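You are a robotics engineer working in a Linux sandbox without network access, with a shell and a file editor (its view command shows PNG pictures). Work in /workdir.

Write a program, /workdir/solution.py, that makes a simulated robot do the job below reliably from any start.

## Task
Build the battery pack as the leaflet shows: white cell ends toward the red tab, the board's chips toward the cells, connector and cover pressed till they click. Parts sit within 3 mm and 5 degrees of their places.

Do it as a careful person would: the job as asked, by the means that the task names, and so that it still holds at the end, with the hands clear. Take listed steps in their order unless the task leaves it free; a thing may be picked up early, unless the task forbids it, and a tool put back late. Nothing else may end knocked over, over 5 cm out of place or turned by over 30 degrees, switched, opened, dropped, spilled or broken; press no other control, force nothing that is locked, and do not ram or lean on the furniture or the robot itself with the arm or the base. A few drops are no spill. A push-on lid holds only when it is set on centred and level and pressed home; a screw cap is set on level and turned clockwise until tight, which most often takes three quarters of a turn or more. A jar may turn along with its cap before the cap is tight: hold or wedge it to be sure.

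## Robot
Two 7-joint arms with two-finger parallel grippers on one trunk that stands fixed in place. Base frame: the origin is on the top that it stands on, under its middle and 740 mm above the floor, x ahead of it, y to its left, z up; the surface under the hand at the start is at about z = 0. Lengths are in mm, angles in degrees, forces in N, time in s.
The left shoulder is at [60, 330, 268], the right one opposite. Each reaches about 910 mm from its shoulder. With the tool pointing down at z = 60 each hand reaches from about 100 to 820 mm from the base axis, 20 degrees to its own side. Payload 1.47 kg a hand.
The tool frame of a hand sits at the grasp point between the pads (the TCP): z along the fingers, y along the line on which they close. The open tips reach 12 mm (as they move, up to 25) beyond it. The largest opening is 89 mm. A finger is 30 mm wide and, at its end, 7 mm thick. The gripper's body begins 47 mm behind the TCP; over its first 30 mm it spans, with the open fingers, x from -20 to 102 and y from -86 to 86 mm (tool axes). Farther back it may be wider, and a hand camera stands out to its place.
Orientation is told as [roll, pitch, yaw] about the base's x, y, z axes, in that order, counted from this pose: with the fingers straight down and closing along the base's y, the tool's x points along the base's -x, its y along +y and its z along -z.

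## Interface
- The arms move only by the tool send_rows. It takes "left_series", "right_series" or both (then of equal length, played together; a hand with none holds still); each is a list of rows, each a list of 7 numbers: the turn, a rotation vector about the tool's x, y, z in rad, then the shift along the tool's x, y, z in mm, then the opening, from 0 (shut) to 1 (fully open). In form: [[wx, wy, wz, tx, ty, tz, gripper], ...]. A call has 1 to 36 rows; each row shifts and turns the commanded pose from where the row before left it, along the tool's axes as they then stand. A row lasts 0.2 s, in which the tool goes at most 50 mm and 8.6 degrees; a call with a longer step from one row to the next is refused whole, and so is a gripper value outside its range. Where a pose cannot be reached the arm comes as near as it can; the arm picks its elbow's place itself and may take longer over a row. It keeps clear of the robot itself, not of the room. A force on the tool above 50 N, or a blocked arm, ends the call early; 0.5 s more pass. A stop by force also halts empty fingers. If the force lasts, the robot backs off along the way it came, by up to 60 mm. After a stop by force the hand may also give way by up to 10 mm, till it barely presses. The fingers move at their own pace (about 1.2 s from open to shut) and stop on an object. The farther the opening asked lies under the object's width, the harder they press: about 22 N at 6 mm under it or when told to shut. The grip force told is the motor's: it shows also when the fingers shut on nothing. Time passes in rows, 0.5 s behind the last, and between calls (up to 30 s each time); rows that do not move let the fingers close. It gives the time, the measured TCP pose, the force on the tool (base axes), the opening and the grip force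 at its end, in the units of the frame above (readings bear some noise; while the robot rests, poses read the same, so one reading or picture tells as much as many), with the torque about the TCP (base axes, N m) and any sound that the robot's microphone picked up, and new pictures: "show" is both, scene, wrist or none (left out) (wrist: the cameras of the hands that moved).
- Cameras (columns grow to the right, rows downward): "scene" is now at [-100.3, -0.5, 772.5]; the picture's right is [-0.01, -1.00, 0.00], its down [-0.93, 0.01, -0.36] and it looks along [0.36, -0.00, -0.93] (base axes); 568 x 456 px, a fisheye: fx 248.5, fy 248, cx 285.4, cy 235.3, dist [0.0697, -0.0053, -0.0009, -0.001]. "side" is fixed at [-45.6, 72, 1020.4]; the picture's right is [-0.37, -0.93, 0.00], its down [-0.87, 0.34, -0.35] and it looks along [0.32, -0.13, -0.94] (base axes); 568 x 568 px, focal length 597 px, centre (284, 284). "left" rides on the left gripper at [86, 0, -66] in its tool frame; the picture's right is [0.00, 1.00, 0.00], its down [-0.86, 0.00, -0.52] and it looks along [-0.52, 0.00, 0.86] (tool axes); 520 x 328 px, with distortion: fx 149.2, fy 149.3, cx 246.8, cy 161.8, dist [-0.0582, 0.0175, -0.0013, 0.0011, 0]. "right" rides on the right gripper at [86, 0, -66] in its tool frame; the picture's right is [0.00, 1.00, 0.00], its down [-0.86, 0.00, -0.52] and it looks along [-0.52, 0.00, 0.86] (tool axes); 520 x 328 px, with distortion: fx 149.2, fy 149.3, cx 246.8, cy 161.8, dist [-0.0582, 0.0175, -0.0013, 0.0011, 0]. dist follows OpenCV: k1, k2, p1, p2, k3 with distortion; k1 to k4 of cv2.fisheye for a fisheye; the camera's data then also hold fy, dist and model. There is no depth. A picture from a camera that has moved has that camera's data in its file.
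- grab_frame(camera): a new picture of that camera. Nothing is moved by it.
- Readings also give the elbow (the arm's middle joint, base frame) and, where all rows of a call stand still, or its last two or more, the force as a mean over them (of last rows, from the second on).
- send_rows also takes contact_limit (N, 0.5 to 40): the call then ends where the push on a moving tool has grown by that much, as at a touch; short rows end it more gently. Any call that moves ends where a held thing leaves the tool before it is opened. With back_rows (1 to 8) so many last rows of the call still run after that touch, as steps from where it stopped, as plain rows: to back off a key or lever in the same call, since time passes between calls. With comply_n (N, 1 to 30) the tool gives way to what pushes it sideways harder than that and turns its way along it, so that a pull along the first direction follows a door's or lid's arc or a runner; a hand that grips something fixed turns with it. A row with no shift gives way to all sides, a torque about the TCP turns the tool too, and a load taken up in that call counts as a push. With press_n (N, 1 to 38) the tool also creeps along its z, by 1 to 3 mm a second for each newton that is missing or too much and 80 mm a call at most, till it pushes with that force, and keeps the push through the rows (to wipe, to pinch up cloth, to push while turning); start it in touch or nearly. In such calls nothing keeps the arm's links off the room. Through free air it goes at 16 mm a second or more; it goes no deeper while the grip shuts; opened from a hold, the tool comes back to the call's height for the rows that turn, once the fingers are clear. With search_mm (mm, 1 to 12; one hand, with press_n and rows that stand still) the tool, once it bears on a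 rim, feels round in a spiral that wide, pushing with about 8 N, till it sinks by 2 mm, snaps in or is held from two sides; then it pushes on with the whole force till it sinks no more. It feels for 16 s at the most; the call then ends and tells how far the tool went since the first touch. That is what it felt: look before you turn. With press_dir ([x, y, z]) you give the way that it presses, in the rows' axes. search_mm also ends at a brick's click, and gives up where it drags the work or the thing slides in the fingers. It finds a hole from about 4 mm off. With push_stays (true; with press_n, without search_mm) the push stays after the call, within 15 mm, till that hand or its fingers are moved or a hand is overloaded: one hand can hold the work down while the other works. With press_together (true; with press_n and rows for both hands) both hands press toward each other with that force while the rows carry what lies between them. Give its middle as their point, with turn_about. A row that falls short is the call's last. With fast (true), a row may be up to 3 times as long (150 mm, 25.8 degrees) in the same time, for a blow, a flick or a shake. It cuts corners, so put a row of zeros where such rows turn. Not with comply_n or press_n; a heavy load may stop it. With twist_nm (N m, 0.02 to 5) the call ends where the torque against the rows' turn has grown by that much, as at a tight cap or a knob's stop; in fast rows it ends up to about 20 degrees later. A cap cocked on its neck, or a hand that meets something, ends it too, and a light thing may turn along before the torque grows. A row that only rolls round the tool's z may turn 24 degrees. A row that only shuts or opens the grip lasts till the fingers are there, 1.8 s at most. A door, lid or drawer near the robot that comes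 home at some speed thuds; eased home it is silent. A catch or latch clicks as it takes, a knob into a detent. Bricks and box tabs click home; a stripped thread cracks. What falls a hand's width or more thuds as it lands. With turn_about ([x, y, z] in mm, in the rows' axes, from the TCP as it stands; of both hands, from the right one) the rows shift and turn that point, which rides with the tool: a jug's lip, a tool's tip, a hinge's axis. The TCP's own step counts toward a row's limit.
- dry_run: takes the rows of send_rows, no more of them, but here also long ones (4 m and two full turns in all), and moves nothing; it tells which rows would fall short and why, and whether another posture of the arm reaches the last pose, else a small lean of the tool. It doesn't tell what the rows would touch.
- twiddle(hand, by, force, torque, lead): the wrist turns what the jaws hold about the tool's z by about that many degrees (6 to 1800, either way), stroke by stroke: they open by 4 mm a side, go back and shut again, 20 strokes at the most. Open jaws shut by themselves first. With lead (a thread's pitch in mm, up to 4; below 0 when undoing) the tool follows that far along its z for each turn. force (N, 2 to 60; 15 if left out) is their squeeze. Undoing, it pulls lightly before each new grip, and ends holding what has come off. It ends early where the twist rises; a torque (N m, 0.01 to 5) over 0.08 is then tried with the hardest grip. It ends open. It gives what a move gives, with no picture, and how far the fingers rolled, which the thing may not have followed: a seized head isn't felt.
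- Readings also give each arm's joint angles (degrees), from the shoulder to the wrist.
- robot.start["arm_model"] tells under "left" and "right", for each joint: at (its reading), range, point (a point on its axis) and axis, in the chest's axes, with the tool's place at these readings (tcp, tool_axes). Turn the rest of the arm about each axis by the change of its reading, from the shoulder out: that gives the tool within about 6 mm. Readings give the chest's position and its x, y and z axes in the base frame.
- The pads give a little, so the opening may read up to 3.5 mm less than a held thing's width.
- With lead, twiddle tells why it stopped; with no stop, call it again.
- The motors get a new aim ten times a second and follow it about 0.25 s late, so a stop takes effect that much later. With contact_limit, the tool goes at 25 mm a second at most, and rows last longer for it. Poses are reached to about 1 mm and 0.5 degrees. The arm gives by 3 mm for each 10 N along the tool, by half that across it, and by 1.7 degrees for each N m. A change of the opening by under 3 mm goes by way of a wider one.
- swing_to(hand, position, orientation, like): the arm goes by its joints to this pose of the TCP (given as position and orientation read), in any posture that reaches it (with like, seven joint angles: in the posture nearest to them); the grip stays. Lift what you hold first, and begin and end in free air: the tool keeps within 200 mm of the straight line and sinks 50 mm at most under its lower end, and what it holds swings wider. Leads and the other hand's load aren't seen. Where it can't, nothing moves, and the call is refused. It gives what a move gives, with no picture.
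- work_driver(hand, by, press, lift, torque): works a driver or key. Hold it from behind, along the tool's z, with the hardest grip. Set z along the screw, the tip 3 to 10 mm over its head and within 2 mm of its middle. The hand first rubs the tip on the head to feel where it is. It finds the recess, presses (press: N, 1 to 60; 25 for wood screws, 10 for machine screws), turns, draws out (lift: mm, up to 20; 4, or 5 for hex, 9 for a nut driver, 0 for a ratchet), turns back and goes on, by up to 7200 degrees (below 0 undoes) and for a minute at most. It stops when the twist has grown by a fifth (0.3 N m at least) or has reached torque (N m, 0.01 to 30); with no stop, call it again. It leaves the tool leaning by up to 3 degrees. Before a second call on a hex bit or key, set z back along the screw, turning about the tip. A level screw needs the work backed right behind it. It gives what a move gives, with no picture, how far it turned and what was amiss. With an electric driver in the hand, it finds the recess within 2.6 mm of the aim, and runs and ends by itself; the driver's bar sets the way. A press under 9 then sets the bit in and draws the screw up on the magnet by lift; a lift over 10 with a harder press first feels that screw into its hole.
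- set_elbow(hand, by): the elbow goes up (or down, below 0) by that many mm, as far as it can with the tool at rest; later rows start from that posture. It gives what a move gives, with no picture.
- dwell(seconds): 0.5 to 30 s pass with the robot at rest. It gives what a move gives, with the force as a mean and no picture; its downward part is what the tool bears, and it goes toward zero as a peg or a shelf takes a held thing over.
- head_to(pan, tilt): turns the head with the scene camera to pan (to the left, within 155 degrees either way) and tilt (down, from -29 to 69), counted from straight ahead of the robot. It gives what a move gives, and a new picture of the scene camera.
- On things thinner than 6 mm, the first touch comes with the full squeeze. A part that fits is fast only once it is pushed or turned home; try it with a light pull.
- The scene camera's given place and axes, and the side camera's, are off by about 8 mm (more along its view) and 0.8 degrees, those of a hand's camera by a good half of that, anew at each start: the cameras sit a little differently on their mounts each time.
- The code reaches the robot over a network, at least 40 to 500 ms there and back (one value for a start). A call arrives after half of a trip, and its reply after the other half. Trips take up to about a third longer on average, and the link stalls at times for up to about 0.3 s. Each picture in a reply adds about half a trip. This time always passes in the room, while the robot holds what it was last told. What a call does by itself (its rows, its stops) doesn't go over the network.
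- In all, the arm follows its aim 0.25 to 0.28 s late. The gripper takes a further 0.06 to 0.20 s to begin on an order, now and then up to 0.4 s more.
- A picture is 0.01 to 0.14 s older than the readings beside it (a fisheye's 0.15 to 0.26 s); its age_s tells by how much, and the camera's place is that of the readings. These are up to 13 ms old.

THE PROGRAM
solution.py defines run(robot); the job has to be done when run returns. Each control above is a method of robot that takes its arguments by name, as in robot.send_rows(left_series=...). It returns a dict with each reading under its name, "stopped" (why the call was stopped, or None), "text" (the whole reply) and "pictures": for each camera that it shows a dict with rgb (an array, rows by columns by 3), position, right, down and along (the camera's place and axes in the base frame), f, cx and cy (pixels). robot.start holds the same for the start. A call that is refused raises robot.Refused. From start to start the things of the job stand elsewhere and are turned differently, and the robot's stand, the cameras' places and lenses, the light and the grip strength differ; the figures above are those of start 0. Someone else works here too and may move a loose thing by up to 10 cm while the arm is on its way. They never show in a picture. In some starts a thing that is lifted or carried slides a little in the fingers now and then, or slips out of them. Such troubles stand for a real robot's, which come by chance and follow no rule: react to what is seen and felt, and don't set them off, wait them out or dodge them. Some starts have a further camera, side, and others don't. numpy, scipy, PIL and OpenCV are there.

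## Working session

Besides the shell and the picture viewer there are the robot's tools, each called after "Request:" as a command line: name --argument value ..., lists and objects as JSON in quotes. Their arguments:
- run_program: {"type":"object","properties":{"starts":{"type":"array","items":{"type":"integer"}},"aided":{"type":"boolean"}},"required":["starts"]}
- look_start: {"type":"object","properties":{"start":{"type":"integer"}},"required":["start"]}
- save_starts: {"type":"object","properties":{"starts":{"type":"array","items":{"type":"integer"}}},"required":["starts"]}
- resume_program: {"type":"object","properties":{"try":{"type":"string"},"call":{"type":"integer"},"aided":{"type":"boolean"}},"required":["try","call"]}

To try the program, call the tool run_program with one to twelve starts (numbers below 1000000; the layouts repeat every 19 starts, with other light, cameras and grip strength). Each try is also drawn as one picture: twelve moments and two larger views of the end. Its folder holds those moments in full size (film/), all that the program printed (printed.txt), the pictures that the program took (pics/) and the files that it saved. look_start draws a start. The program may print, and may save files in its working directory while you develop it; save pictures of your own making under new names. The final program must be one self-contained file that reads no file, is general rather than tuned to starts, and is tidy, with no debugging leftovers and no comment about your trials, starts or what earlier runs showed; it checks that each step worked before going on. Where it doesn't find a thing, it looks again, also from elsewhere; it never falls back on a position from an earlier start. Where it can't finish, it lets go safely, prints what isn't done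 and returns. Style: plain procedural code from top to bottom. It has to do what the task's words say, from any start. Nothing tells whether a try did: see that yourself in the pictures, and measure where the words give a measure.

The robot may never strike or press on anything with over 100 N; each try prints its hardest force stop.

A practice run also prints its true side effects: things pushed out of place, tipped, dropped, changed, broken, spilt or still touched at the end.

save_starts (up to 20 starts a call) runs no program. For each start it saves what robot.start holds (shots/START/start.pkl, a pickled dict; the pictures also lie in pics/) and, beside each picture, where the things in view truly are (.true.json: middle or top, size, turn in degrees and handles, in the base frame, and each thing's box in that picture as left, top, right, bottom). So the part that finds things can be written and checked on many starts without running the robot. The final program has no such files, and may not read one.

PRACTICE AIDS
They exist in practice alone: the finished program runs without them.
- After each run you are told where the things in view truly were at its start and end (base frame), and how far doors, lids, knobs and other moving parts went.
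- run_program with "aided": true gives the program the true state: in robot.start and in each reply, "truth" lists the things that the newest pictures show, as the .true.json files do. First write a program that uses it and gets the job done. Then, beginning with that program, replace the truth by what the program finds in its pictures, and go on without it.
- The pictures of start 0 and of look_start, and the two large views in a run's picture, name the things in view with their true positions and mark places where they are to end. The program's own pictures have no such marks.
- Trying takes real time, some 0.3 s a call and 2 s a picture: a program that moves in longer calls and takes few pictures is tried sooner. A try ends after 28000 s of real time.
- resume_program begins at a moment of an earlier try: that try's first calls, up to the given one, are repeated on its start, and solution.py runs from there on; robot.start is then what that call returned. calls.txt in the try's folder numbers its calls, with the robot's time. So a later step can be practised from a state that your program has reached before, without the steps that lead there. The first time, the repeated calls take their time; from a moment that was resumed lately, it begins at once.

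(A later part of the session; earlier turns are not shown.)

```bash
cd /workdir/dev; cat src/c_see.py
```

```text
# ---------------------------------------------------------------- pictures

def project(view, points):
    """The column and row at which points are seen."""
    x, y, z = np.moveaxis(apply(inverse(view['pose']), points), -1, 0)
    lens, radius = view['lens'], np.hypot(x, y) + 1e-9
    k = lens['dist']
    if lens['model'] == 'fisheye':
        angle = np.arctan2(radius, z)
        x, y = np.array([x, y]) * angle * np.polyval([*k[::-1], 1], angle ** 2) / radius
    else:
        x, y = np.array([x, y]) / np.maximum(z, radius / 3)
        square = x * x + y * y
        scale = np.polyval([k[4], k[1], k[0], 1], square) + 2 * (k[2] * y + k[3] * x)
        x, y = x * scale + k[3] * square, y * scale + k[2] * square
    return np.stack([lens['f'] * x + lens['cx'], lens['fy'] * y + lens['cy']], -1)


def sample(view, image, points):
    """The values of an image at the places where points are seen."""
    pixels = project(view, points)
    return map_coordinates(image, [pixels[..., 1], pixels[..., 0]], order=1, mode='nearest')


def hidden(view, points, boxes=()):
    """Whether lines of sight miss the picture or the table, or meet the robot or one of the boxes."""
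    eye, pixels = view['pose'][:3, 3], project(view, points)
    rays = (points - eye) / np.linalg.norm(points - eye, axis=-1, keepdims=True) + 1e-9
    ground = eye[:2] - rays[..., :2] * eye[2] / np.minimum(rays[..., 2:], -1e-3)
    out = np.any((pixels < 3) | (pixels > np.array(view['rgb'].shape[1::-1]) - 4), -1)
    out |= np.any((ground < (ROOM['back'], ROOM['right'])) | (ground > (ROOM['front'], ROOM['left'])), -1)
    for *centre, radius in view['spheres']:
        out |= rays @ (centre - eye) > math.sqrt(max(np.sum((centre - eye) ** 2) - radius ** 2, 0))
    for pose, size in [*view['boxes'], *boxes]:
        local, start = rays @ pose[:3, :3], (pose[:3, 3] - eye) @ pose[:3, :3]
        half = np.sign(local) * np.array(size) / 2
        out |= np.maximum(((start - half) / local).max(-1), 0) < ((start + half) / local).min(-1)
    return out


def table_grid(xs, ys, z=0.):
    return np.stack(np.broadcast_arrays(np.array(xs)[:, None], np.array(ys), z), -1).astype(float)


def ramp(values, low, high):
    return np.clip((values - low) / (high - low), 0, 1)


def colour_layers(view):
    """For each colour, how sure it is that a pixel has it. Colours are judged against that of the table.

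    Violet stands apart from the rest: it is what tells the board from the table even where it gleams.
    """
    red, green, blue = np.moveaxis(np.log(cv2.GaussianBlur(view['rgb'], (0, 0), 0.6) + 8), -1, 0)
    tints = np.array([blue - red, green - (red + blue) / 2, (red + green + blue) / 3])
    points = table_grid(range(-50, 500, 15), range(-500, 500, 15))
    points = points[~hidden(view, points)]
    if len(points) > 150:
        values = np.array([sample(view, tint, points) for tint in tints])
        TINT[view['camera']] = np.median(values[:, values[0] > np.percentile(values[0], 75) - 0.2], 1)
    blueness, greenness, light = tints - TINT[view['camera']][:, None, None]
    layers = {'green': ramp(greenness, 0.12, 0.28), 'red': ramp(-blueness, 0.7, 1.0) * ramp(-greenness, 0.1, 0.25),
              'navy': ramp(blueness, 0.15, 0.35) * ramp(-light, 0.2, 0.5)}
    rest = np.clip(1 - sum(layers.values()), 0, 1)
    grey = rest * np.maximum(ramp(-blueness, 0.15, 0.3), ramp(-light, 1.0, 1.3))
    layers.update(table=rest - grey, pale=grey * ramp(light, -0.6, -0.25), dark=grey * ramp(-light, 0.25, 0.6))
    violet = ramp(blueness / 2 - greenness, 0.03, 0.07)
    return {**layers, 'violet': violet, 'other': 1 - violet}


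def view_of(camera, picture):
    """A picture with what is needed to measure in it: the camera's pose, what blocks its sight, the colours."""
    spheres = [(SHOULDER[0], side * SHOULDER[1], z, 70) for side in (1, -1) for z in range(0, 280, 45)]
    spheres += [(x, side * SHOULDER[1], z, radius) for side in (1, -1)
                for x, z, radius in ((-15, 20, 35), (60, 300, 90))]
    spheres += [(-z / 8, 0, z, 62 if z < 150 else 45) for z in range(0, 400, 50)]
    boxes = []
    for hand in HANDS:
        centres, radii = arm_spheres(hand, posture_of(hand), width(hand))
        count = len(ARM_SPHERES) - 3 if hand == camera else len(radii)
        spheres += [(*centre, radius + 8) for centre, radius in zip(centres[0, :count], radii) if radius > 9]
        tip, half = tip_reach(width(hand)), width(hand) / 2
        boxes += [(tool(hand) @ shift(0, side * (half + y), tip - z), size) for side in (1, -1)
                  for y, z, size in ((5, 20, (34, 14, 44)), (14, 45, (36, 32, 40)), (28, 66, (46, 60, 40)))]
        boxes += [(tool(hand) @ shift(0, 0, -100), (80, 170, 108))]
        if hand in HELD:
            boxes += [(tool(hand) @ HELD[hand][1], np.add(SIZE[HELD[hand][0]['kind']], 5))]
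    given = shift(*picture['position'])
    given[:3, :3] = Rotation.from_matrix(np.array([picture['right'], picture['down'], picture['along']]).T).as_matrix()
    carrier = tool(camera) if camera in HANDS else given
    MOUNT.setdefault(camera, inverse(carrier) @ given)
    view = {'camera': camera, 'carrier': carrier, 'pose': carrier @ MOUNT[camera], 'lens': picture,
            'rgb': picture['rgb'].astype(np.float32), 'spheres': np.array(spheres), 'boxes': boxes}
    view['layers'] = colour_layers(view)
    return view


# ---------------------------------------------------------------- finding things roughly, by their colours

def layer(view, names):
    return sum(view['layers'][name] for name in names.split())


def stencil(patches, yaw, offsets):
    """The weights that each patch of a pattern, and the rim around them all, gives to a map of the table."""
    points, step = table_grid(offsets, offsets), offsets[1] - offsets[0]
    gaps = [box_gap(points, turn('z', yaw) @ shift(x, y), (length, breadth, 999))
            for _, _, x, y, length, breadth in patches]
    areas = [np.clip(0.5 - gap / step, 0, 1) for gap in gaps] + [np.abs(np.min(gaps, 0) - 10) < 5]
    return [(area / area.sum()).astype(np.float32) for area in areas]


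def matches(view, kind, centre, radius, boxes):
    """Where a picture's colours fit the look of a kind of thing, the best place first.

    Each match has a score from -1 to 1, a pose, and whether the picture tells which way round the thing lies.
    """
    patches, rim = LOOKS[kind]
    extent = max(math.hypot(abs(x) + length / 2, abs(y) + breadth / 2) for *_, x, y, length, breadth in patches)
    step = 4 if extent > 70 else 2
    reach = int((extent + 15) / step)
    offsets = np.arange(-reach, reach + 1) * step
    ends = np.clip(np.add(centre, [[-radius], [radius]]), (ROOM['back'], ROOM['right']), (ROOM['front'], ROOM['left']))
    points = table_grid(*(np.arange(low + offsets[0], high + offsets[-1] + 1, step) for low, high in ends.T),
                        SIZE[kind][2] / 2 + SHOWN.get(kind, 0))
    seen = ~hidden(view, points, boxes) / sum(weight for _, weight, *_ in [*patches, rim])
    maps = [(weight * (2 * sample(view, layer(view, names), points) - 1) * seen).astype(np.float32)
            for names, weight, *_ in [*patches, rim]]
    yaws = np.arange(-8, 9, 4) if kind == 'leaflet' else np.arange(0, 360, 4 if extent > 50 else 12)
    scores = np.array([sum(cv2.matchTemplate(colour, area, cv2.TM_CCORR)
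                           for colour, area in zip(maps, stencil(patches, yaw, offsets))) for yaw in yaws])
    best, places, found = scores.max(0), points[reach:-reach, reach:-reach], []
    while best.max() > 0.3 and len(found) < (8 if kind == 'cell' else 3):
        i, j = np.unravel_index(np.argmax(best), best.shape)
        k = np.argmax(scores[:, i, j])
        pose = level(*places[i, j, :2], SIZE[kind][2] / 2, yaws[k])
        found.append((best[i, j], pose, best[i, j] > scores[k - len(yaws) // 2, i, j] + 0.06))
        best[box_gap(places, pose, SIZE[kind]) < 5] = -1
    return found


# ---------------------------------------------------------------- placing things exactly, by their outlines

def box_corners(pose, size):
    return apply(pose, np.array(list(itertools.product((-0.5, 0.5), repeat=3))) * size)


def outline(eye, corners):
    """Points on the outline of a convex solid as it is seen from an eye, and the outward directions there."""
    hull = ConvexHull(np.vstack([corners, eye]))
    points, normals = [np.zeros((0, 3))], [np.zeros((0, 3))]
    for face, normal in zip(hull.simplices, hull.equations[:, :3]):
        ends = corners[face[face < len(corners)]]
        if len(ends) == 2:
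            points.append(np.linspace(*ends, max(int(math.dist(*ends) / 1.5), 3) + 2)[1:-1])
            normals.append(np.tile(normal, (len(points[-1]), 1)))
    return np.vstack(points), np.vstack(normals)


def sleeve_outline(eye, pose):
    """The same for the green sleeve of a cell: its two flanks and the near halves of its two rims."""
    _, y, z = apply(inverse(pose), eye)
    around = np.r_[np.repeat((-1, 1), 30), np.tile(np.linspace(-0.6, 0.6, 12), 2)]
    angles = math.atan2(z, y) + around * math.acos(min(9 / math.hypot(y, z), 1))
    along = np.r_[np.tile(np.linspace(-30, 18, 30), 2), np.repeat((-32.5, 20.5), 12)]
    radial = np.c_[0 * angles, np.cos(angles), np.sin(angles)]
    points, normals = apply(pose, 9 * radial + np.outer(along, (1, 0, 0))), radial @ pose[:3, :3].T
    rims = np.cross(np.cross(np.outer(along[60:], pose[:3, 0]), normals[60:]), points[60:] - eye)
    normals[60:] = rims / np.linalg.norm(rims, axis=1, keepdims=True)
    return points, normals


def edge_marks(view, thing, reach, boxes):
    """Points of a thing's outline, each with the plane through the camera in which the picture shows it.

    The planes are scaled so that a point's distance from its plane comes out in pixels; NaN where no edge shows.
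    """
    pose, eye, cell = thing['pose'], view['pose'][:3, 3], thing['kind'] == 'cell'
    own, points, normals = boxes_of(thing), [], []
    if thing['kind'] in SHOWN:
        own = [(pose @ shift(z=SHOWN[thing['kind']]), (*SIZE[thing['kind']][:2], 0.1))]
    for i, box in enumerate(own[:2 if thing['kind'] == 'shell' else 1]):
        point, normal = sleeve_outline(eye, pose) if cell else outline(eye, box_corners(*box))
        free = ~hidden(view, point, [(at, np.add(size, 3)) for at, size in own[:i] + own[i + 1:]] + boxes)
        points, normals = points + list(point[free]), normals + list(normal[free])
    if len(points) < 10:
        return np.zeros((0, 3)), np.zeros((0, 3))
    points, normals = np.array(points), np.array(normals)
    pixel = 1 / np.linalg.norm(project(view, points + normals) - project(view, points), axis=1)[:, None]
    reach = np.maximum(reach / pixel, 1.5)
    offsets = np.arange(-int(reach.max()) - 3, int(reach.max()) + 3.1, 0.25)
    line = points[:, None] + (offsets * pixel)[..., None] * normals[:, None]
    mix, beyond = EDGES.get(part_of(thing), ((-1, 0, 1), 'table navy'))
    shade = gaussian_filter1d(sample(view, view['rgb'] @ mix, line), 2, order=1)
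    behind = sample(view, layer(view, beyond), line)
    change = np.roll(behind, -9, 1) - np.roll(behind, 9, 1)
    peaks = (shade > np.roll(shade, 1, 1)) & (shade >= np.roll(shade, -1, 1)) & (change > 0.25) & (abs(offsets) < reach)
    row, best = np.arange(len(points)), np.argmax(peaks * shade, 1).clip(1, len(offsets) - 2)
    before, peak, after = (shade[row, best + i] for i in (-1, 0, 1))
    offset = offsets[best] + 0.125 * (before - after) / np.minimum(before - 2 * peak + after, -1e-9)
    offset[~peaks[row, best]] = np.nan
    rays = points - eye
    planes = normals / pixel - offset[:, None] * rays / np.sum(rays ** 2, 1)[:, None]
    return apply(inverse(pose), points), planes @ view['pose'][:3, :3]


def fit(views, thing, reaches, with_mount=False):
    """Shift and turn a thing on the table till its outline fits the pictures; the camera's mount, too, if asked.

    Tells for each picture the share of the outline that fits, and how many points hold the less certain direction.
    """
    def errors(change):
        change = np.r_[change, np.zeros(10 - len(change))]
        pose, mount = thing['pose'] @ level(*change[:2], 0, change[2]), twist(change[3:6], change[6:9])
        return [np.sum(apply(inverse(view['pose'] @ mount) @ pose, points) * planes, 1) + change[9]
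                for view, (points, planes) in zip(views, marks)]

    boxes = screens(thing['kind'])
    for reach in reaches:
        marks = [edge_marks(view, thing, reach, boxes) for view in views]
        shown = np.isfinite(np.concatenate(errors([])))
        if shown.sum() < 10:
            return [0] * len(views), 0
        change = least_squares(lambda change: np.r_[np.concatenate(errors(change))[shown], change / 10],
                               np.zeros(10 if with_mount else 3), loss='cauchy', f_scale=0.25 + reach / 10).x
        fitting = [np.abs(error) < 0.8 for error in errors(change)]
        thing['pose'] = thing['pose'] @ level(*change[:2], 0, change[2])
        for view in views if with_mount else ():
            view['pose'] = view['pose'] @ twist(change[3:6], change[6:9])
    normals = np.vstack([planes[fits] @ view['pose'][:2, :3].T
                         for view, (_, planes), fits in zip(views, marks, fitting)])
    normals /= np.linalg.norm(normals, axis=1, keepdims=True)
    return [(fits.sum() + 3) / (len(fits) + 3) for fits in fitting], np.linalg.eigvalsh(normals.T @ normals)[0]


# ---------------------------------------------------------------- keeping track of things

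def forget(thing):
    THINGS[:] = [other for other in THINGS if other is not thing]


def screens(kind):
    """The boxes of what may hide a kind of thing or be mistaken for it; not of the things against which it shows."""
    boxes = []
    for thing in THINGS:
        own = boxes_of(thing) if thing['kind'] != kind else []
        if thing['kind'] in SHOWS_ON.get(kind, ()):
            own = [box for box in own if box[1] is SIZE[kind.split()[-1]]]
            if thing['kind'] in PALE and kind in ('stray plate', 'stray connector'):
                own.append((thing['pose'] @ shift(*PALE[thing['kind']][0]), PALE[thing['kind']][1]))
        boxes += own
    return [(pose, np.add(size, 3)) for pose, size in boxes]


def laid_down(view, kind, pose):
    """Slide a sighting along the line of sight till it rests on what lies there; a cell sinks into the shell."""
    eye, place = view['pose'][:3, 3], pose[:3, 3]
    tops = [7 if (kind, thing['kind']) == ('cell', 'shell') else SIZE[thing['kind']][2] for thing in THINGS
            if kind not in FIXTURES and thing['kind'] in FIXTURES
            and box_gap(place, thing['pose'], (*SIZE[thing['kind']][:2], 99)) < 0]
    height = max(tops, default=0) + SIZE[kind][2] / 2
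    return shift(*(eye - place) * (height - place[2]) / (eye[2] - place[2])) @ pose


def track(views, thing, reaches=(8, 4, 1), least=0.5, firmness=2):
    """Fit a thing's outline near its known pose. Tells whether that worked; if not, the pose stays."""
    trial = dict(thing)
    shares, hold = fit(views, trial, reaches)
    if min(shares) < least or hold < firmness:
        return False
    thing.update(pose=trial['pose'], rough=views[0]['camera'] not in HANDS)
    return True


def cap_score(view, pose):
    """How much the place of a cell's cap looks like one: pale, and lighter than what is beside it."""
    facing = pose @ turn('x', heading(apply(inverse(pose), view['pose'][:3, 3])[1:]) - 90)
    cap = apply(facing, table_grid((24, 27, 30), (-6, -3, 0, 3, 6), 8))
    beside = apply(facing, table_grid((24, 27, 30), (-12, 12)))
    light = np.log(view['rgb'].mean(-1) + 8)
    score = sample(view, light + 2 * layer(view, 'pale'), cap).mean() - sample(view, light, beside).mean()
    ground = sample(view, layer(view, 'pale'), apply(facing, table_grid((-15, 0, 10), (-14, 14)))).mean()
    return 1 + ground if hidden(view, cap).any() else score


def sightings(view, kind, centre, radius):
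    """The things of a kind that a picture shows about a place, each with whether it could be placed exactly."""
    found, small = [], kind == 'connector'
    for score, pose, decided in matches(view, kind, centre, radius, screens(kind)):
        known = min(of_kind(kind), key=lambda thing: apart(thing['pose'], pose), default=None)
        if known and not decided and kind != 'cell' and known['pose'][:3, 0] @ pose[:3, 0] < 0:
            pose = pose @ turn('z', 180)
        thing = {'kind': kind, 'pose': laid_down(view, kind, pose), 'rough': True}
        least = 0.5 if not small else 0.65 if score > 0.9 else 0.85
        fitted = track([view], thing, (16, 8, 4, 1) if kind in FIXTURES else (8, 4, 1), least)
        reverse = thing['pose'] @ level(-12, 0, 0, 180)
        if kind == 'cell' and cap_score(view, reverse) > cap_score(view, thing['pose']):
            thing['pose'] = reverse
        sure = fitted and score > 0.75 if small else fitted or score > 0.65
        if sure and not any(overlap(thing, other) for other, _ in found):
            found.append((thing, fitted))
        if found and kind != 'cell':
            break
    return found


def overlap(thing, other):
    return box_gap(other['pose'][:3, 3], thing['pose'], np.add(SIZE[thing['kind']], (0, 10, 99))) < 0


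def notice(view, kind, centre, radius):
    """Bring what is known of a kind of thing in line with a picture."""
    stale = of_kind(kind)
    if stale and kind != 'cell' and view['camera'] in HANDS:
        if track([view], stale[0], (32, 16, 8, 4, 1) if stale[0]['rough'] and kind in FIXTURES else (8, 4, 1), 0.75):
            return
    for sighting, fitted in sightings(view, kind, centre, radius):
        same = [thing for thing in stale if kind != 'cell' or overlap(sighting, thing)]
        stale = [thing for thing in stale if not any(thing is other for other in same)]
        for twin in same[1:]:
            forget(twin)
        if not same:
            THINGS.append(sighting)
        elif fitted or same[0]['rough'] or not overlap(sighting, same[0]):
            same[0].update(sighting)
    for thing in stale:
        points = apply(thing['pose'], np.linspace((-0.5, 0, 0), (0.5, 0, 0), 7) * SIZE[kind])
        if math.dist(thing['pose'][:2, 3], centre) < radius - 15 and not hidden(view, points, screens(kind)).any():
            forget(thing)


def plates_on(view, holder):
    """Matches for a plate that fell on the holder: steel is a little bluer than the holder, or it gleams."""
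    points = apply(holder['pose'], table_grid(range(-75, 76, 5), range(-45, 30, 5), 2))
    points = points[~hidden(view, points)]
    if len(points) < 100:
        return []
    red, green, blue = np.moveaxis(np.log(cv2.GaussianBlur(view['rgb'], (0, 0), 0.7) + 8), -1, 0)
    blueness, light = (tint - np.median(sample(view, tint, points)) for tint in (blue - red, green))
    steel = np.maximum(ramp(blueness, 0.004, 0.014), ramp(light, 0.15, 0.3))
    inside = cv2.erode(layer(view, 'pale dark'), np.ones((5, 5)))
    layers = {**dict.fromkeys(view['layers'], 0 * steel), 'pale': steel * inside, 'table': 0.6 - (steel - 0.4) * inside}
    boxes = [(pose, np.add(size, 3)) for pose, size in boxes_of(holder)[1 + len(SLOTS):]]
    return matches({**view, 'layers': layers}, 'stray plate', holder['pose'][:2, 3], 100, boxes)


def marks_on(view, pose, length):
    """How strongly the brightness varies along a line."""
    line = apply(pose, table_grid(np.arange(-length / 2, length / 2, 0.5), (-1, 0, 1)))
    light = np.log(sample(view, view['rgb'].mean(-1), line).mean(1) + 8)
    return np.std(light - gaussian_filter1d(light, length / 4))


def measure_table(view):
    """Find the table's edges, erring inward; walls stand along the right one and the front one."""
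    xs, ys = np.arange(-400, 1000, 4), np.arange(-1000, 1000, 4)
    points = table_grid(xs, ys)
    blue = (sample(view, layer(view, 'table'), points) > 0.5) & ~hidden(view, points)
    blue = cv2.morphologyEx(blue.astype(np.uint8), cv2.MORPH_OPEN, np.ones((9, 9), np.uint8))
    xs, ys = xs[blue.sum(1) > 25], ys[blue.sum(0) > 20]
    ROOM.update(back=xs[0] + 20, front=xs[-1] - 20, right=ys[0] + 20, left=ys[-1] - 20)
```

```bash
cd /workdir/dev; cat src/d_plan.py; sed -n 1,300p src/e_job.py
```

```text
# ---------------------------------------------------------------- planning

def approach(hand, pose, opening, skip=(), load=None):
    """The cost of coming down on a tool pose and the posture above it; None if it cannot be done."""
    spheres = hand_spheres(opening)
    points, radii = apply(pose, spheres[:, :3]), spheres[:, 3]
    if min(room_gap(points, radii).min(), body_gap(points, radii).min(), table_gap(points, radii, skip).min() + 1) < 0:
        return None
    postures = postures_for(hand, pose)
    postures = postures[in_range(postures)]
    postures = postures[np.argsort(strain(hand, postures))]
    for batch in (postures[:3], postures[3:40]):
        if not len(batch):
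            break
        gaps = gaps_of(hand, batch, opening, load, skip=skip)
        costs = strain(hand, batch) + np.maximum((15, 35, 0.8) - gaps, 0) @ (0.4, 0.25, 5)
        costs[np.any(gaps < (0, 0, -1), 1)] = np.inf
        for i in np.argsort(costs)[:3]:
            if costs[i] == np.inf or (len(batch) == 3 and gaps[i, 1] < 10):
                break
            above = nearest_posture(hand, at_height(pose, max(HOVER, pose[2, 3])), batch[i])
            if above is not None and np.abs(above - batch[i]).max() < 25 and barred(hand, above) < 2:
                if np.all(gaps_of(hand, above, opening)[0, :2] > 0):
                    return costs[i] + 4 * barred(hand, above), above
    return None


def grip_of(kind, across, height, opening, lean=0, along=0, roll=0):
    """A grip from above: the tool's pose in the thing's frame, and that pose as it counts at the seat.

    A leaning hand grips higher, so that its fingers' corners stay clear; a cell may be turned upright afterwards.
    """
    spare, slant = 5 if kind in ('cell', 'connector') else 0, math.radians(abs(lean))
    start = turn('z', across) @ shift(x=along)
    end = shift(z=height + max(15 * math.sin(slant) - spare, 0) / math.cos(slant)) @ DOWN
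    pose = start @ turn('x', roll) @ turn('y', lean) @ end
    return {'pose': pose, 'seated': start @ end if kind == 'cell' else pose, 'opening': opening,
            'cost': abs(lean) / (8 if spare else 3) + abs(along) / 12 + abs(roll) / 5}


def fitting_grips(kind, leans=(0,)):
    """The grips with which a part can go to its seat."""
    across, height, opening = GRIP[kind][:3]
    return [grip_of(kind, across + flip, height, opening, lean) for lean in leans for flip in (0, 180)]


def pinches(kind, across, along, lean=30, spare=14):
    """Grips with the corners of the leaning fingers, down at the level on which a part lies.

    Each tells the turn about the part's length that sets it upright with its top away from the hand.
    """
    gap = SIZE[kind][0 if across else 1] if spare else 0
    corner = shift(along) @ turn('y', lean) @ DOWN @ shift(math.copysign(15, lean), 0, -tip_reach(gap))
    return [{'pose': shift(z=-SIZE[kind][2] / 2 - 0.5) @ turn('z', angle) @ corner @ turn('z', flip), 'upright': angle,
             'opening': gap + spare, 'shut': gap - 8, 'cost': flip / 90 + max(lean - 30, 0) / 8 + abs(along) / 10}
            for angle in (across, across - 180) for flip in (0, 180)]


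def low_way(kind, pose, grips, heights, later):
    """The lowest way to bring the fingers to a stray part such that they stay clear after a later shift and closing."""
    for height in heights:
        thing = {'kind': kind, 'pose': at_height(pose, height + SIZE[kind][2] / 2)}
        for way in pick_ways([thing], grips):
            spheres, tool_pose = hand_spheres(max(way['grip']['shut'], 0)), thing['pose'] @ way['grip']['pose']
            ahead = pose[:3, 0] * np.sign((pose - tool_pose)[:3, 3] @ pose[:3, 0])
            if table_gap(apply(tool_pose, spheres[:, :3]) + later * ahead, spheres[:, 3]).min() > -0.9:
                return {**way, 'ahead': ahead}
    return None


def fetching_grips(kind):
    """The grips with which a part can be put elsewhere on the table."""
    if kind not in GRIP:
        places = [(0, share * SIZE[kind][0]) for share in (0, 0.35, -0.35)] + [(90, 0)] * (kind != 'flat board')
        return [grip for lean in (30, 55) for place in places for grip in pinches(kind, *place, lean)]
    leans = (0, 15, -15, 30, -30)
    grips = fitting_grips(kind, leans)
    if kind in ('connector', 'plate'):
        grips += [grip_of(kind, across, 23, opening, lean) for lean in (*leans, 45, -45, 55, -55)
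                  for across, opening in ((0, 26), (180, 26), (90, 52), (-90, 52))]
    if kind == 'cell':
        grips += [grip_of(kind, flip, 21.5, 28, lean, end * (26 - abs(lean) / 3), roll) for flip in (0, 180)
                  for end in (0, 1, -1) for lean in (0, 20, -20, 40, -40, 55, -55) for roll in (0, 10, -10)]
    return grips


def pick_ways(things, grips):
    """The ways to pick one of these things up, the best first."""
    ways = []
    for thing, hand, grip in itertools.product(things, HANDS, grips):
        found = approach(hand, thing['pose'] @ grip['pose'], grip['opening'], [thing])
        if found:
            cost = found[0] + grip['cost'] + (hand != NOW['hand'])
            ways.append({'thing': thing, 'hand': hand, 'grip': grip, 'above': found[1], 'cost': cost})
    return sorted(ways, key=lambda way: way['cost'])


def seat_way(hand, grip, seat, shell):
    """The best way to bring a part to its seat: the cost, the posture above it, the tool in the shell's frame."""
    kind, middle, yaws = seat
    ways = []
    for yaw in yaws:
        local = level(*middle, yaw) @ grip
        found = approach(hand, shell @ local, GRIP[kind][3], THINGS)
        if found:
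            ways.append((*found, local))
    return min(ways, key=lambda way: way[0], default=None)


def direct_way(things, seat, leans=(0,)):
    """The best way for one hand to take one of these things straight to the seat."""
    best = {'cost': math.inf, 'seat cost': math.inf}
    for way in pick_ways(things, fitting_grips(seat[0], leans)):
        if way['cost'] >= best['cost']:
            break
        found = seat_way(way['hand'], way['grip']['seated'], seat, of_kind('shell')[0]['pose'])
        if found and way['cost'] + found[0] < best['cost']:
            best = {**way, 'cost': way['cost'] + found[0], 'seat cost': found[0]}
    return best


def shell_is_handy(pose):
    """Whether both hands reach the outermost seats of a shell at this pose with ease."""
    for seat, hand in itertools.product((SEATS[0], SEATS[3], SEATS[-2]), HANDS):
        found = seat_way(hand, fitting_grips(seat[0])[0]['pose'], seat, pose)
        if not found or found[0] > 6:
            return False
    return True


def free_spots(thing, margin):
    """Poses on the open table at which a thing has room, the nearest first."""
    size, pose = np.array(SIZE[thing['kind']]), thing['pose']
    rim = np.array([(x, y, 0) for x in np.linspace(-0.5, 0.5, int(size[0] / 20) + 3) * size[0]
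                    for y in np.linspace(-0.5, 0.5, 3) * size[1]])
    if thing['kind'] == 'shell':
        rim = np.vstack([rim, [(134, y, 0) for y in (-15, 15)], [(x, 47, 0) for x in (40, 60, 80)]])
    places = table_grid(range(180, 500, 20), range(-400, 401, 20), size[2] / 2).reshape(-1, 3)
    spots = []
    for yaw in range(-90, 91, 15 if thing['kind'] == 'shell' else 45):
        axes = turn('z', heading(pose[:3, 0]) + yaw)
        points = places[:, None] + apply(axes, rim)
        gaps = np.minimum(room_gap(points, 50), body_gap(points, 70))
        for other in THINGS:
            if other is not thing:
                for box in boxes_of(other):
                    gaps = np.minimum(gaps, box_gap(points, *box))
        spots += [(np.linalg.norm(place - pose[:3, 3]) + abs(yaw), shift(*place) @ axes)
                  for place in places[gaps.min(1) > margin]]
    return [spot for _, spot in sorted(spots, key=lambda pair: pair[0])]


def nearest_way(hand, choices, like):
    """Of some tool poses in free air, each with a cost of its own, the posture that is easiest to take."""
    ways = []
    for cost, pose in choices:
        found = approach(hand, pose, OPENING[hand], load=HELD.get(hand))
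        if found and found[0] < 12:
            ways.append((cost + found[0] + np.abs(found[1] - like).max() / 50, found[1]))
    return min(ways, key=lambda way: way[0], default=(0, None))[1]


def lookout(hand, point, distance):
    """A posture from which the hand's camera sees a point of the table from about this far, or None."""
    choices = []
    for yaw, lean in itertools.product(range(0, 360, 45), (0, 20)):
        pose = level(*point, 0, yaw) @ turn('y', lean) @ DOWN
        pose = pose @ shift(*-(MOUNT[hand][:3, 3] + distance * np.array([-0.34, 0, 0.94])))
        sight = np.linspace(apply(pose, MOUNT[hand][:3, 3]), (*point, 10), 12)
        if pose[2, 3] > 60 and body_gap(sight, np.linspace(25, 0, 12)).min() > 0:
            choices.append((lean / 20, pose))
    return nearest_way(hand, choices, posture_of(hand))


def meeting(giver, held, kind):
    """Where the hands can meet to pass a part on: the giver's posture, the taker's just short of it, and its grip."""
    taker, ways = OTHER[giver], []
    for x, yaw, flip, roll in itertools.product((300, 360), (0, 20, -20), (0, 180), (45, -45, 60, -60)):
        part = level(x, 0, 170, yaw + flip) @ turn('x', roll)
        giving = part @ inverse(held)
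        if SIDE[giver] * part[1, 2] > 0 or SIDE[giver] * giving[1, 2] > 0:
            continue
        given = approach(giver, giving, OPENING[giver])
        for grip in fitting_grips(kind) if given else ():
            taking = approach(taker, part @ grip['pose'] @ shift(z=-70), grip['opening'])
            near = nearest_posture(taker, part @ grip['pose'], taking[1]) if taking else None
            if near is not None and np.abs(near - taking[1]).max() < 35:
                gap = np.min([gaps_of(taker, near, grip['opening'], other=given[1]), gaps_of(giver, given[1], 0)])
                if gap > 8:
                    ways.append((given[0] + taking[0] + max(30 - gap, 0), (given[1], taking[1]), grip['pose']))
    if not ways:
        raise Setback('the hands find no place to meet')
    return min(ways, key=lambda way: way[0])[1:]


# ---------------------------------------------------------------- looking

def look(hand):
    return view_of(hand, send(hand, np.zeros((1, 6)), show='wrist')['pictures'][hand])


def survey():
    """Look over the table with the head's camera, and measure the table."""
    ROOM.update(back=-400, front=1000, right=-1000, left=1000)
    view = view_of('scene', call('head_to', pan=0, tilt=69)['pictures']['scene'])
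    measure_table(view)
    return view


def look_down_on(point):
    """A view of a point of the table from well above, by whichever hand can; None if neither can."""
    first = NOW['hand'] if HELD else 'left' if point[1] > 0 else 'right'
    for hand in [first] if HELD else [first, OTHER[first]]:
        posture = lookout(hand, point, 280)
        if posture is not None:
            with contextlib.suppress(Setback):
                use(hand)
                travel(hand, posture)
                return look(hand)
    return None


def missing(kind, exact=True):
    """How many things of a kind are not accounted for, or not placed exactly."""
    count = sum(part_of(thing) == kind and not (exact and thing['rough']) for thing in THINGS)
    count += sum(part_of(thing) == kind for thing, _ in HELD.values())
    count += sum(part[0] == kind for load in LOAD.values() for part in load)
    return max(sum(seat[0] == kind for seat in SEATS), 1) - count


def places_to_look(last):
    """Points that cover the table between them, first those about the pose at which a thing was last known."""
    points = [(400, -80), (380, -350), (150, -440), (120, -130), (120, 130), (150, 440), (400, 350), (400, 80)]
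    if last is None:
        return points
    near = last[:2, 3]
    points.sort(key=lambda point: math.dist(point, near))
    return [near + offset for offset in ((0, 0), (-80, 0), (0, 100), (0, -100))] + points


def search(kinds):
    """Look from place to place till nothing of these kinds is missing."""
    for point in places_to_look(LOST[kinds[0]]['pose'] if len(kinds) == 1 and kinds[0] in LOST else None):
        wanted = [kind for kind in kinds if missing(kind) > 0]
        view = look_down_on(point) if wanted else None
        for kind in wanted if view else ():
            notice(view, kind, point, 250)


def the(kind):
    if not of_kind(kind):
        search([kind])
    if not of_kind(kind):
        raise Failure(f'the {kind} is not to be found')
    return of_kind(kind)[0]


def lose_sight(thing):
    """Give up the place of a thing that is not there."""
    forget(thing)
    LOST[part_of(thing)] = thing
    raise Setback(f'the {part_of(thing)} is not where it was last seen')


def look_closely(hand, thing):
    """Place a thing exactly, and what lies next to it. A fixture also has to fit the view that was kept of it."""
    view, kind, place = look(hand), thing['kind'], thing['pose'][:3, 3]
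    for other in THINGS:
        if other is not thing and min(box_gap(place, *box) for box in boxes_of(other)) < 80:
            track([view], other, (4, 1))
    if kind in FIXTURES:
        found = track([*thing.get('views', ()), view], thing) or track([view], thing, firmness=15)
    else:
        notice(view, kind, place[:2], 130)
        found = any(other is thing for other in THINGS) and not thing['rough']
    if not found:
        lose_sight(thing)
    return view


def look_at_whole(hand, thing, like):
    """Go to where the camera sees all of the shell or cover, in a posture like the given one, and place it exactly."""
    stand = at_height(thing['pose'], HOVER)
    choices = [(0, stand @ turn('z', yaw) @ DOWN @ shift(-45)) for yaw in (90, -90)]
    choices += [(3, stand @ turn('z', yaw) @ DOWN @ shift(25, y)) for yaw in (0, 180) for y in (85, -85)]
    posture = nearest_way(hand, choices, like)
    thing['views'] = []
    if posture is not None:
        travel(hand, posture)
        thing['views'] = [look_closely(hand, thing)]


def calibrate(hand):
    """Find how the camera sits on the hand, from pictures of the shell from all sides."""
    use(hand)
    shell, postures = the('shell'), []
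    outward = ((330, 0) - shell['pose'][:2, 3]) / 5
    for yaw, x, z, lean, roll in ((90, 45, 78, 0, 0), (45, 0, 130, 20, 0), (0, -30, 78, 0, 0), (315, 0, 90, 0, 20),
                                  (270, 0, 78, 0, 0), (225, 0, 130, 20, 0), (180, -30, 78, 0, 0), (135, 0, 90, 0, -20)):
        pose = shell['pose'] @ turn('z', yaw) @ shift(x, 0, z - 6) @ turn('y', lean) @ turn('x', roll) @ DOWN
        choices = [(2 * step, shift(*step * outward, 40 * step) @ pose) for step in range(4)]
        posture = nearest_way(hand, choices, PARKED)
        postures += [] if posture is None else [posture]
    views = []
    for posture in sorted(postures, key=lambda posture: -posture[6] * np.sign(posture_of(hand)[6])):
        with contextlib.suppress(Setback):
            travel(hand, posture)
            views.append(look(hand))
    if len(views) < 4:
        raise Setback(f'the {hand} camera got too few pictures of the shell')
    trial = dict(shell)
    shares, hold = fit(views, trial, (18, 12, 6, 3, 1, 1), with_mount=True)
    if min(shares) < 0.55 or hold < 50:
        lose_sight(shell)
    shell.update(pose=trial['pose'], rough=False)
    MOUNT[hand] = inverse(views[0]['carrier']) @ views[0]['pose']
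    return views


# ---------------------------------------------------------------- handling

def lower(hand, pose, limit):
    """Go down gently till the pose is reached or something pushes back. Tells how far from it the tool stopped."""
    move(hand, pose, step=3, contact_limit=limit)
    return apart(tool(hand), pose)


def press(hand, force):
    """Press down with a steady force. Tells the TCP's height then."""
    send(hand, np.zeros((5, 6)), press_n=force)
    AIM[hand] = at_height(AIM[hand], tool(hand)[2, 3] - 0.45 * force)
    return tool(hand)[2, 3]


def grip_and_lift(hand, thing, pose, shut=0):
    """Shut the fingers on a thing that has this pose in the tool frame, and lift it."""
    opening = OPENING[hand]
    set_opening(hand, shut)
    LOAD['holder'] = [slot for slot in LOAD['holder'] if slot is not thing.get('slot')]
    if not max(grip_width(thing, pose) - 6, 0.7) < width(hand) < grip_width(thing, pose) + 4:
        set_opening(hand, opening)
        lose_sight(thing)
    forget(thing)
    HELD[hand] = thing, pose
    rise(hand, HOVER)
    check_held(hand)


def reach_over(way):
    """Bring the hand over a thing, opened for its grip."""
    use(way['hand'])
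    set_opening(way['hand'], way['grip']['opening'])
    if way['thing']['kind'] == 'cover':
        look_at_whole(way['hand'], way['thing'], way['above'])
    travel(way['hand'], way['above'])


def reach_down(way):
    """Go down from there to the grip, the last of the way by touch."""
    pose = way['thing']['pose'] @ way['grip']['pose']
    line_up(way['hand'], shift(z=21) @ pose)
    if lower(way['hand'], pose, 6) > 3:
        BARRED.append((way['hand'], way['above']))
        raise Setback(f'the fingers did not get down to the {part_of(way["thing"])}')


def pick(way, held_as):
    """Look at a thing from close by, grip it and lift it."""
    hand, thing, grip, before = way['hand'], way['thing'], way['grip'], way['thing']['pose']
    reach_over(way)
    if 'slot' in thing:
        look_closely(hand, the(thing['fixture']))
        thing.update(in_slot(thing['slot'], thing['fixture']))
    else:
        look_closely(hand, thing)
    if apart(before, thing['pose']) > 12 or np.linalg.norm(turn_between(before, thing['pose'])) > 15:
        raise Setback(f'the {part_of(thing)} lies otherwise than it seemed')
    if approach(hand, thing['pose'] @ grip['pose'], grip['opening'], [thing]) is None:
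        raise Setback(f'there is no room for the fingers at the {part_of(thing)}')
    reach_down(way)
    x, _, z = (inverse(tool(hand)) @ thing['pose'] @ grip['pose'])[:3, 3]
    grip_and_lift(hand, thing, shift(x, 0, z) @ inverse(grip[held_as]), grip.get('shut', 0))


def check_cell(hand):
    """See at which finger the white end of a held cell is."""
    view, (thing, pose) = look(hand), HELD[hand]
    check_held(hand)
    near = apply(tool(hand) @ pose, [0, 0, 0])
    near += 9 * (view['pose'][:3, 3] - near) / math.dist(view['pose'][:3, 3], near)
    along = np.outer(np.arange(24, 30), (tool(hand) @ pose)[:3, 0])
    if sample(view, layer(view, 'green'), near + along).sum() > sample(view, layer(view, 'green'), near - along).sum():
        HELD[hand] = thing, pose @ turn('z', 180)


def let_go(hand, opening):
    """Open the fingers. Tells what they held, with its pose."""
    thing, pose = HELD.pop(hand)
    LOST[part_of(thing)] = {'kind': thing['kind'], 'pose': tool(hand) @ pose, 'upright': thing.get('upright')}
    set_opening(hand, opening)
    return LOST[part_of(thing)]


def spot_way(hand, thing, grip, opening, margin, suits=lambda spot: True):
    """A way to put a thing on a free spot that suits: the posture above it and the tool's pose there, or None."""
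    for spot in free_spots(thing, margin)[:400]:
        found = approach(hand, spot @ grip, opening, [thing])
        if found and found[0] < 12 and suits(spot):
            return found[1], spot @ grip
    return None


def set_down(hand, spot, opening):
    """Carry the held thing to a spot and leave it there."""
    travel(hand, spot[0])
    move(hand, shift(z=18) @ spot[1])
    lower(hand, shift(z=-2) @ spot[1], 4)
    check_held(hand)
    thing = let_go(hand, opening)
    pose = level(*thing['pose'][:2, 3], SIZE[thing['kind']][2] / 2, heading(thing['pose'][:3, 0]))
    if not thing['kind'].startswith('stray'):
        THINGS.append({**thing, 'pose': pose, 'rough': False})
    rise(hand, HOVER)


def put_aside(way, margin, suits=lambda spot: True):
    """Take a thing to a free spot of the table that suits. Tells whether there is one."""
    hand, grip = way['hand'], way['grip']
    spot = spot_way(hand, way['thing'], grip['pose'], grip['opening'], margin, suits)
    if spot:
        pick(way, 'pose')
        set_down(hand, spot, grip['opening'])
    return bool(spot)


def put_away(hand):
    """Lay down whatever the hand holds."""
    thing, pose = HELD[hand]
    thing['pose'], opening = tool(hand) @ pose, min(width(hand) + 12, 88)
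    for margin in (30, 8):
        spot = spot_way(hand, thing, inverse(pose), opening, margin)
        if spot:
            return set_down(hand, spot, opening)
    raise Setback(f'there is no room to lay the {thing["kind"]} down')


def make_room():
    """Move the shell out onto the open table if the hands cannot work well where it lies. Tells whether it moved."""
    if shell_is_handy(the('shell')['pose']):
        return False
    search(LOOSE)
    return any(put_aside(way, 12, shell_is_handy) for way in pick_ways([the('shell')], fetching_grips('shell'))[:3])


# ---------------------------------------------------------------- getting a fallen part back

def hand_over(giver, upright):
    """Pass a part that was picked up lying flat to the other hand, which takes it by its top edge."""
    taker, (thing, held) = OTHER[giver], HELD[giver]
    kind, held = part_of(thing), held @ turn('x', upright)
    postures, grip = meeting(giver, held, kind)
    use(giver)
    set_opening(taker, GRIP[kind][2])
    for hand, posture in zip((giver, taker), postures):
        travel(hand, posture)
    pose = tool(giver) @ held @ grip
    for back in (30, 20):
        AIM[taker] = tool(taker)
        move(taker, pose @ shift(z=-back))
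    AIM[taker], free = tool(taker), taker
    if lower(taker, pose, 5) < 3:
        set_opening(taker, 0)
        del HELD[giver]
        HELD[taker], free = ({'kind': kind}, inverse(grip)), giver
        set_opening(giver, width(giver) + 12)
    move(free, AIM[free] @ shift(z=-60), step=8)
    use(OTHER[free])
    check_held(OTHER[free])
    if free == taker:
        put_away(giver)
        raise Setback(f'the other hand did not get to the {kind}')


def pick_flat(thing):
    """Pinch a part that lies flat so that it can be handed over; failing that, put it where there is room."""
    across, along = PINCH[part_of(thing)]
    grips = [grip for grip in pinches(thing['kind'], across, along)
             if not across or thing['upright'] in (None, grip['upright'])]
    ways = pick_ways([thing], grips)
    if ways:
        pick(ways[0], 'pose')
        hand_over(ways[0]['hand'], thing['upright'] or ways[0]['grip']['upright'])
    elif not any(put_aside(way, 45) for way in pick_ways([thing], fetching_grips(thing['kind']))[:2]):
```

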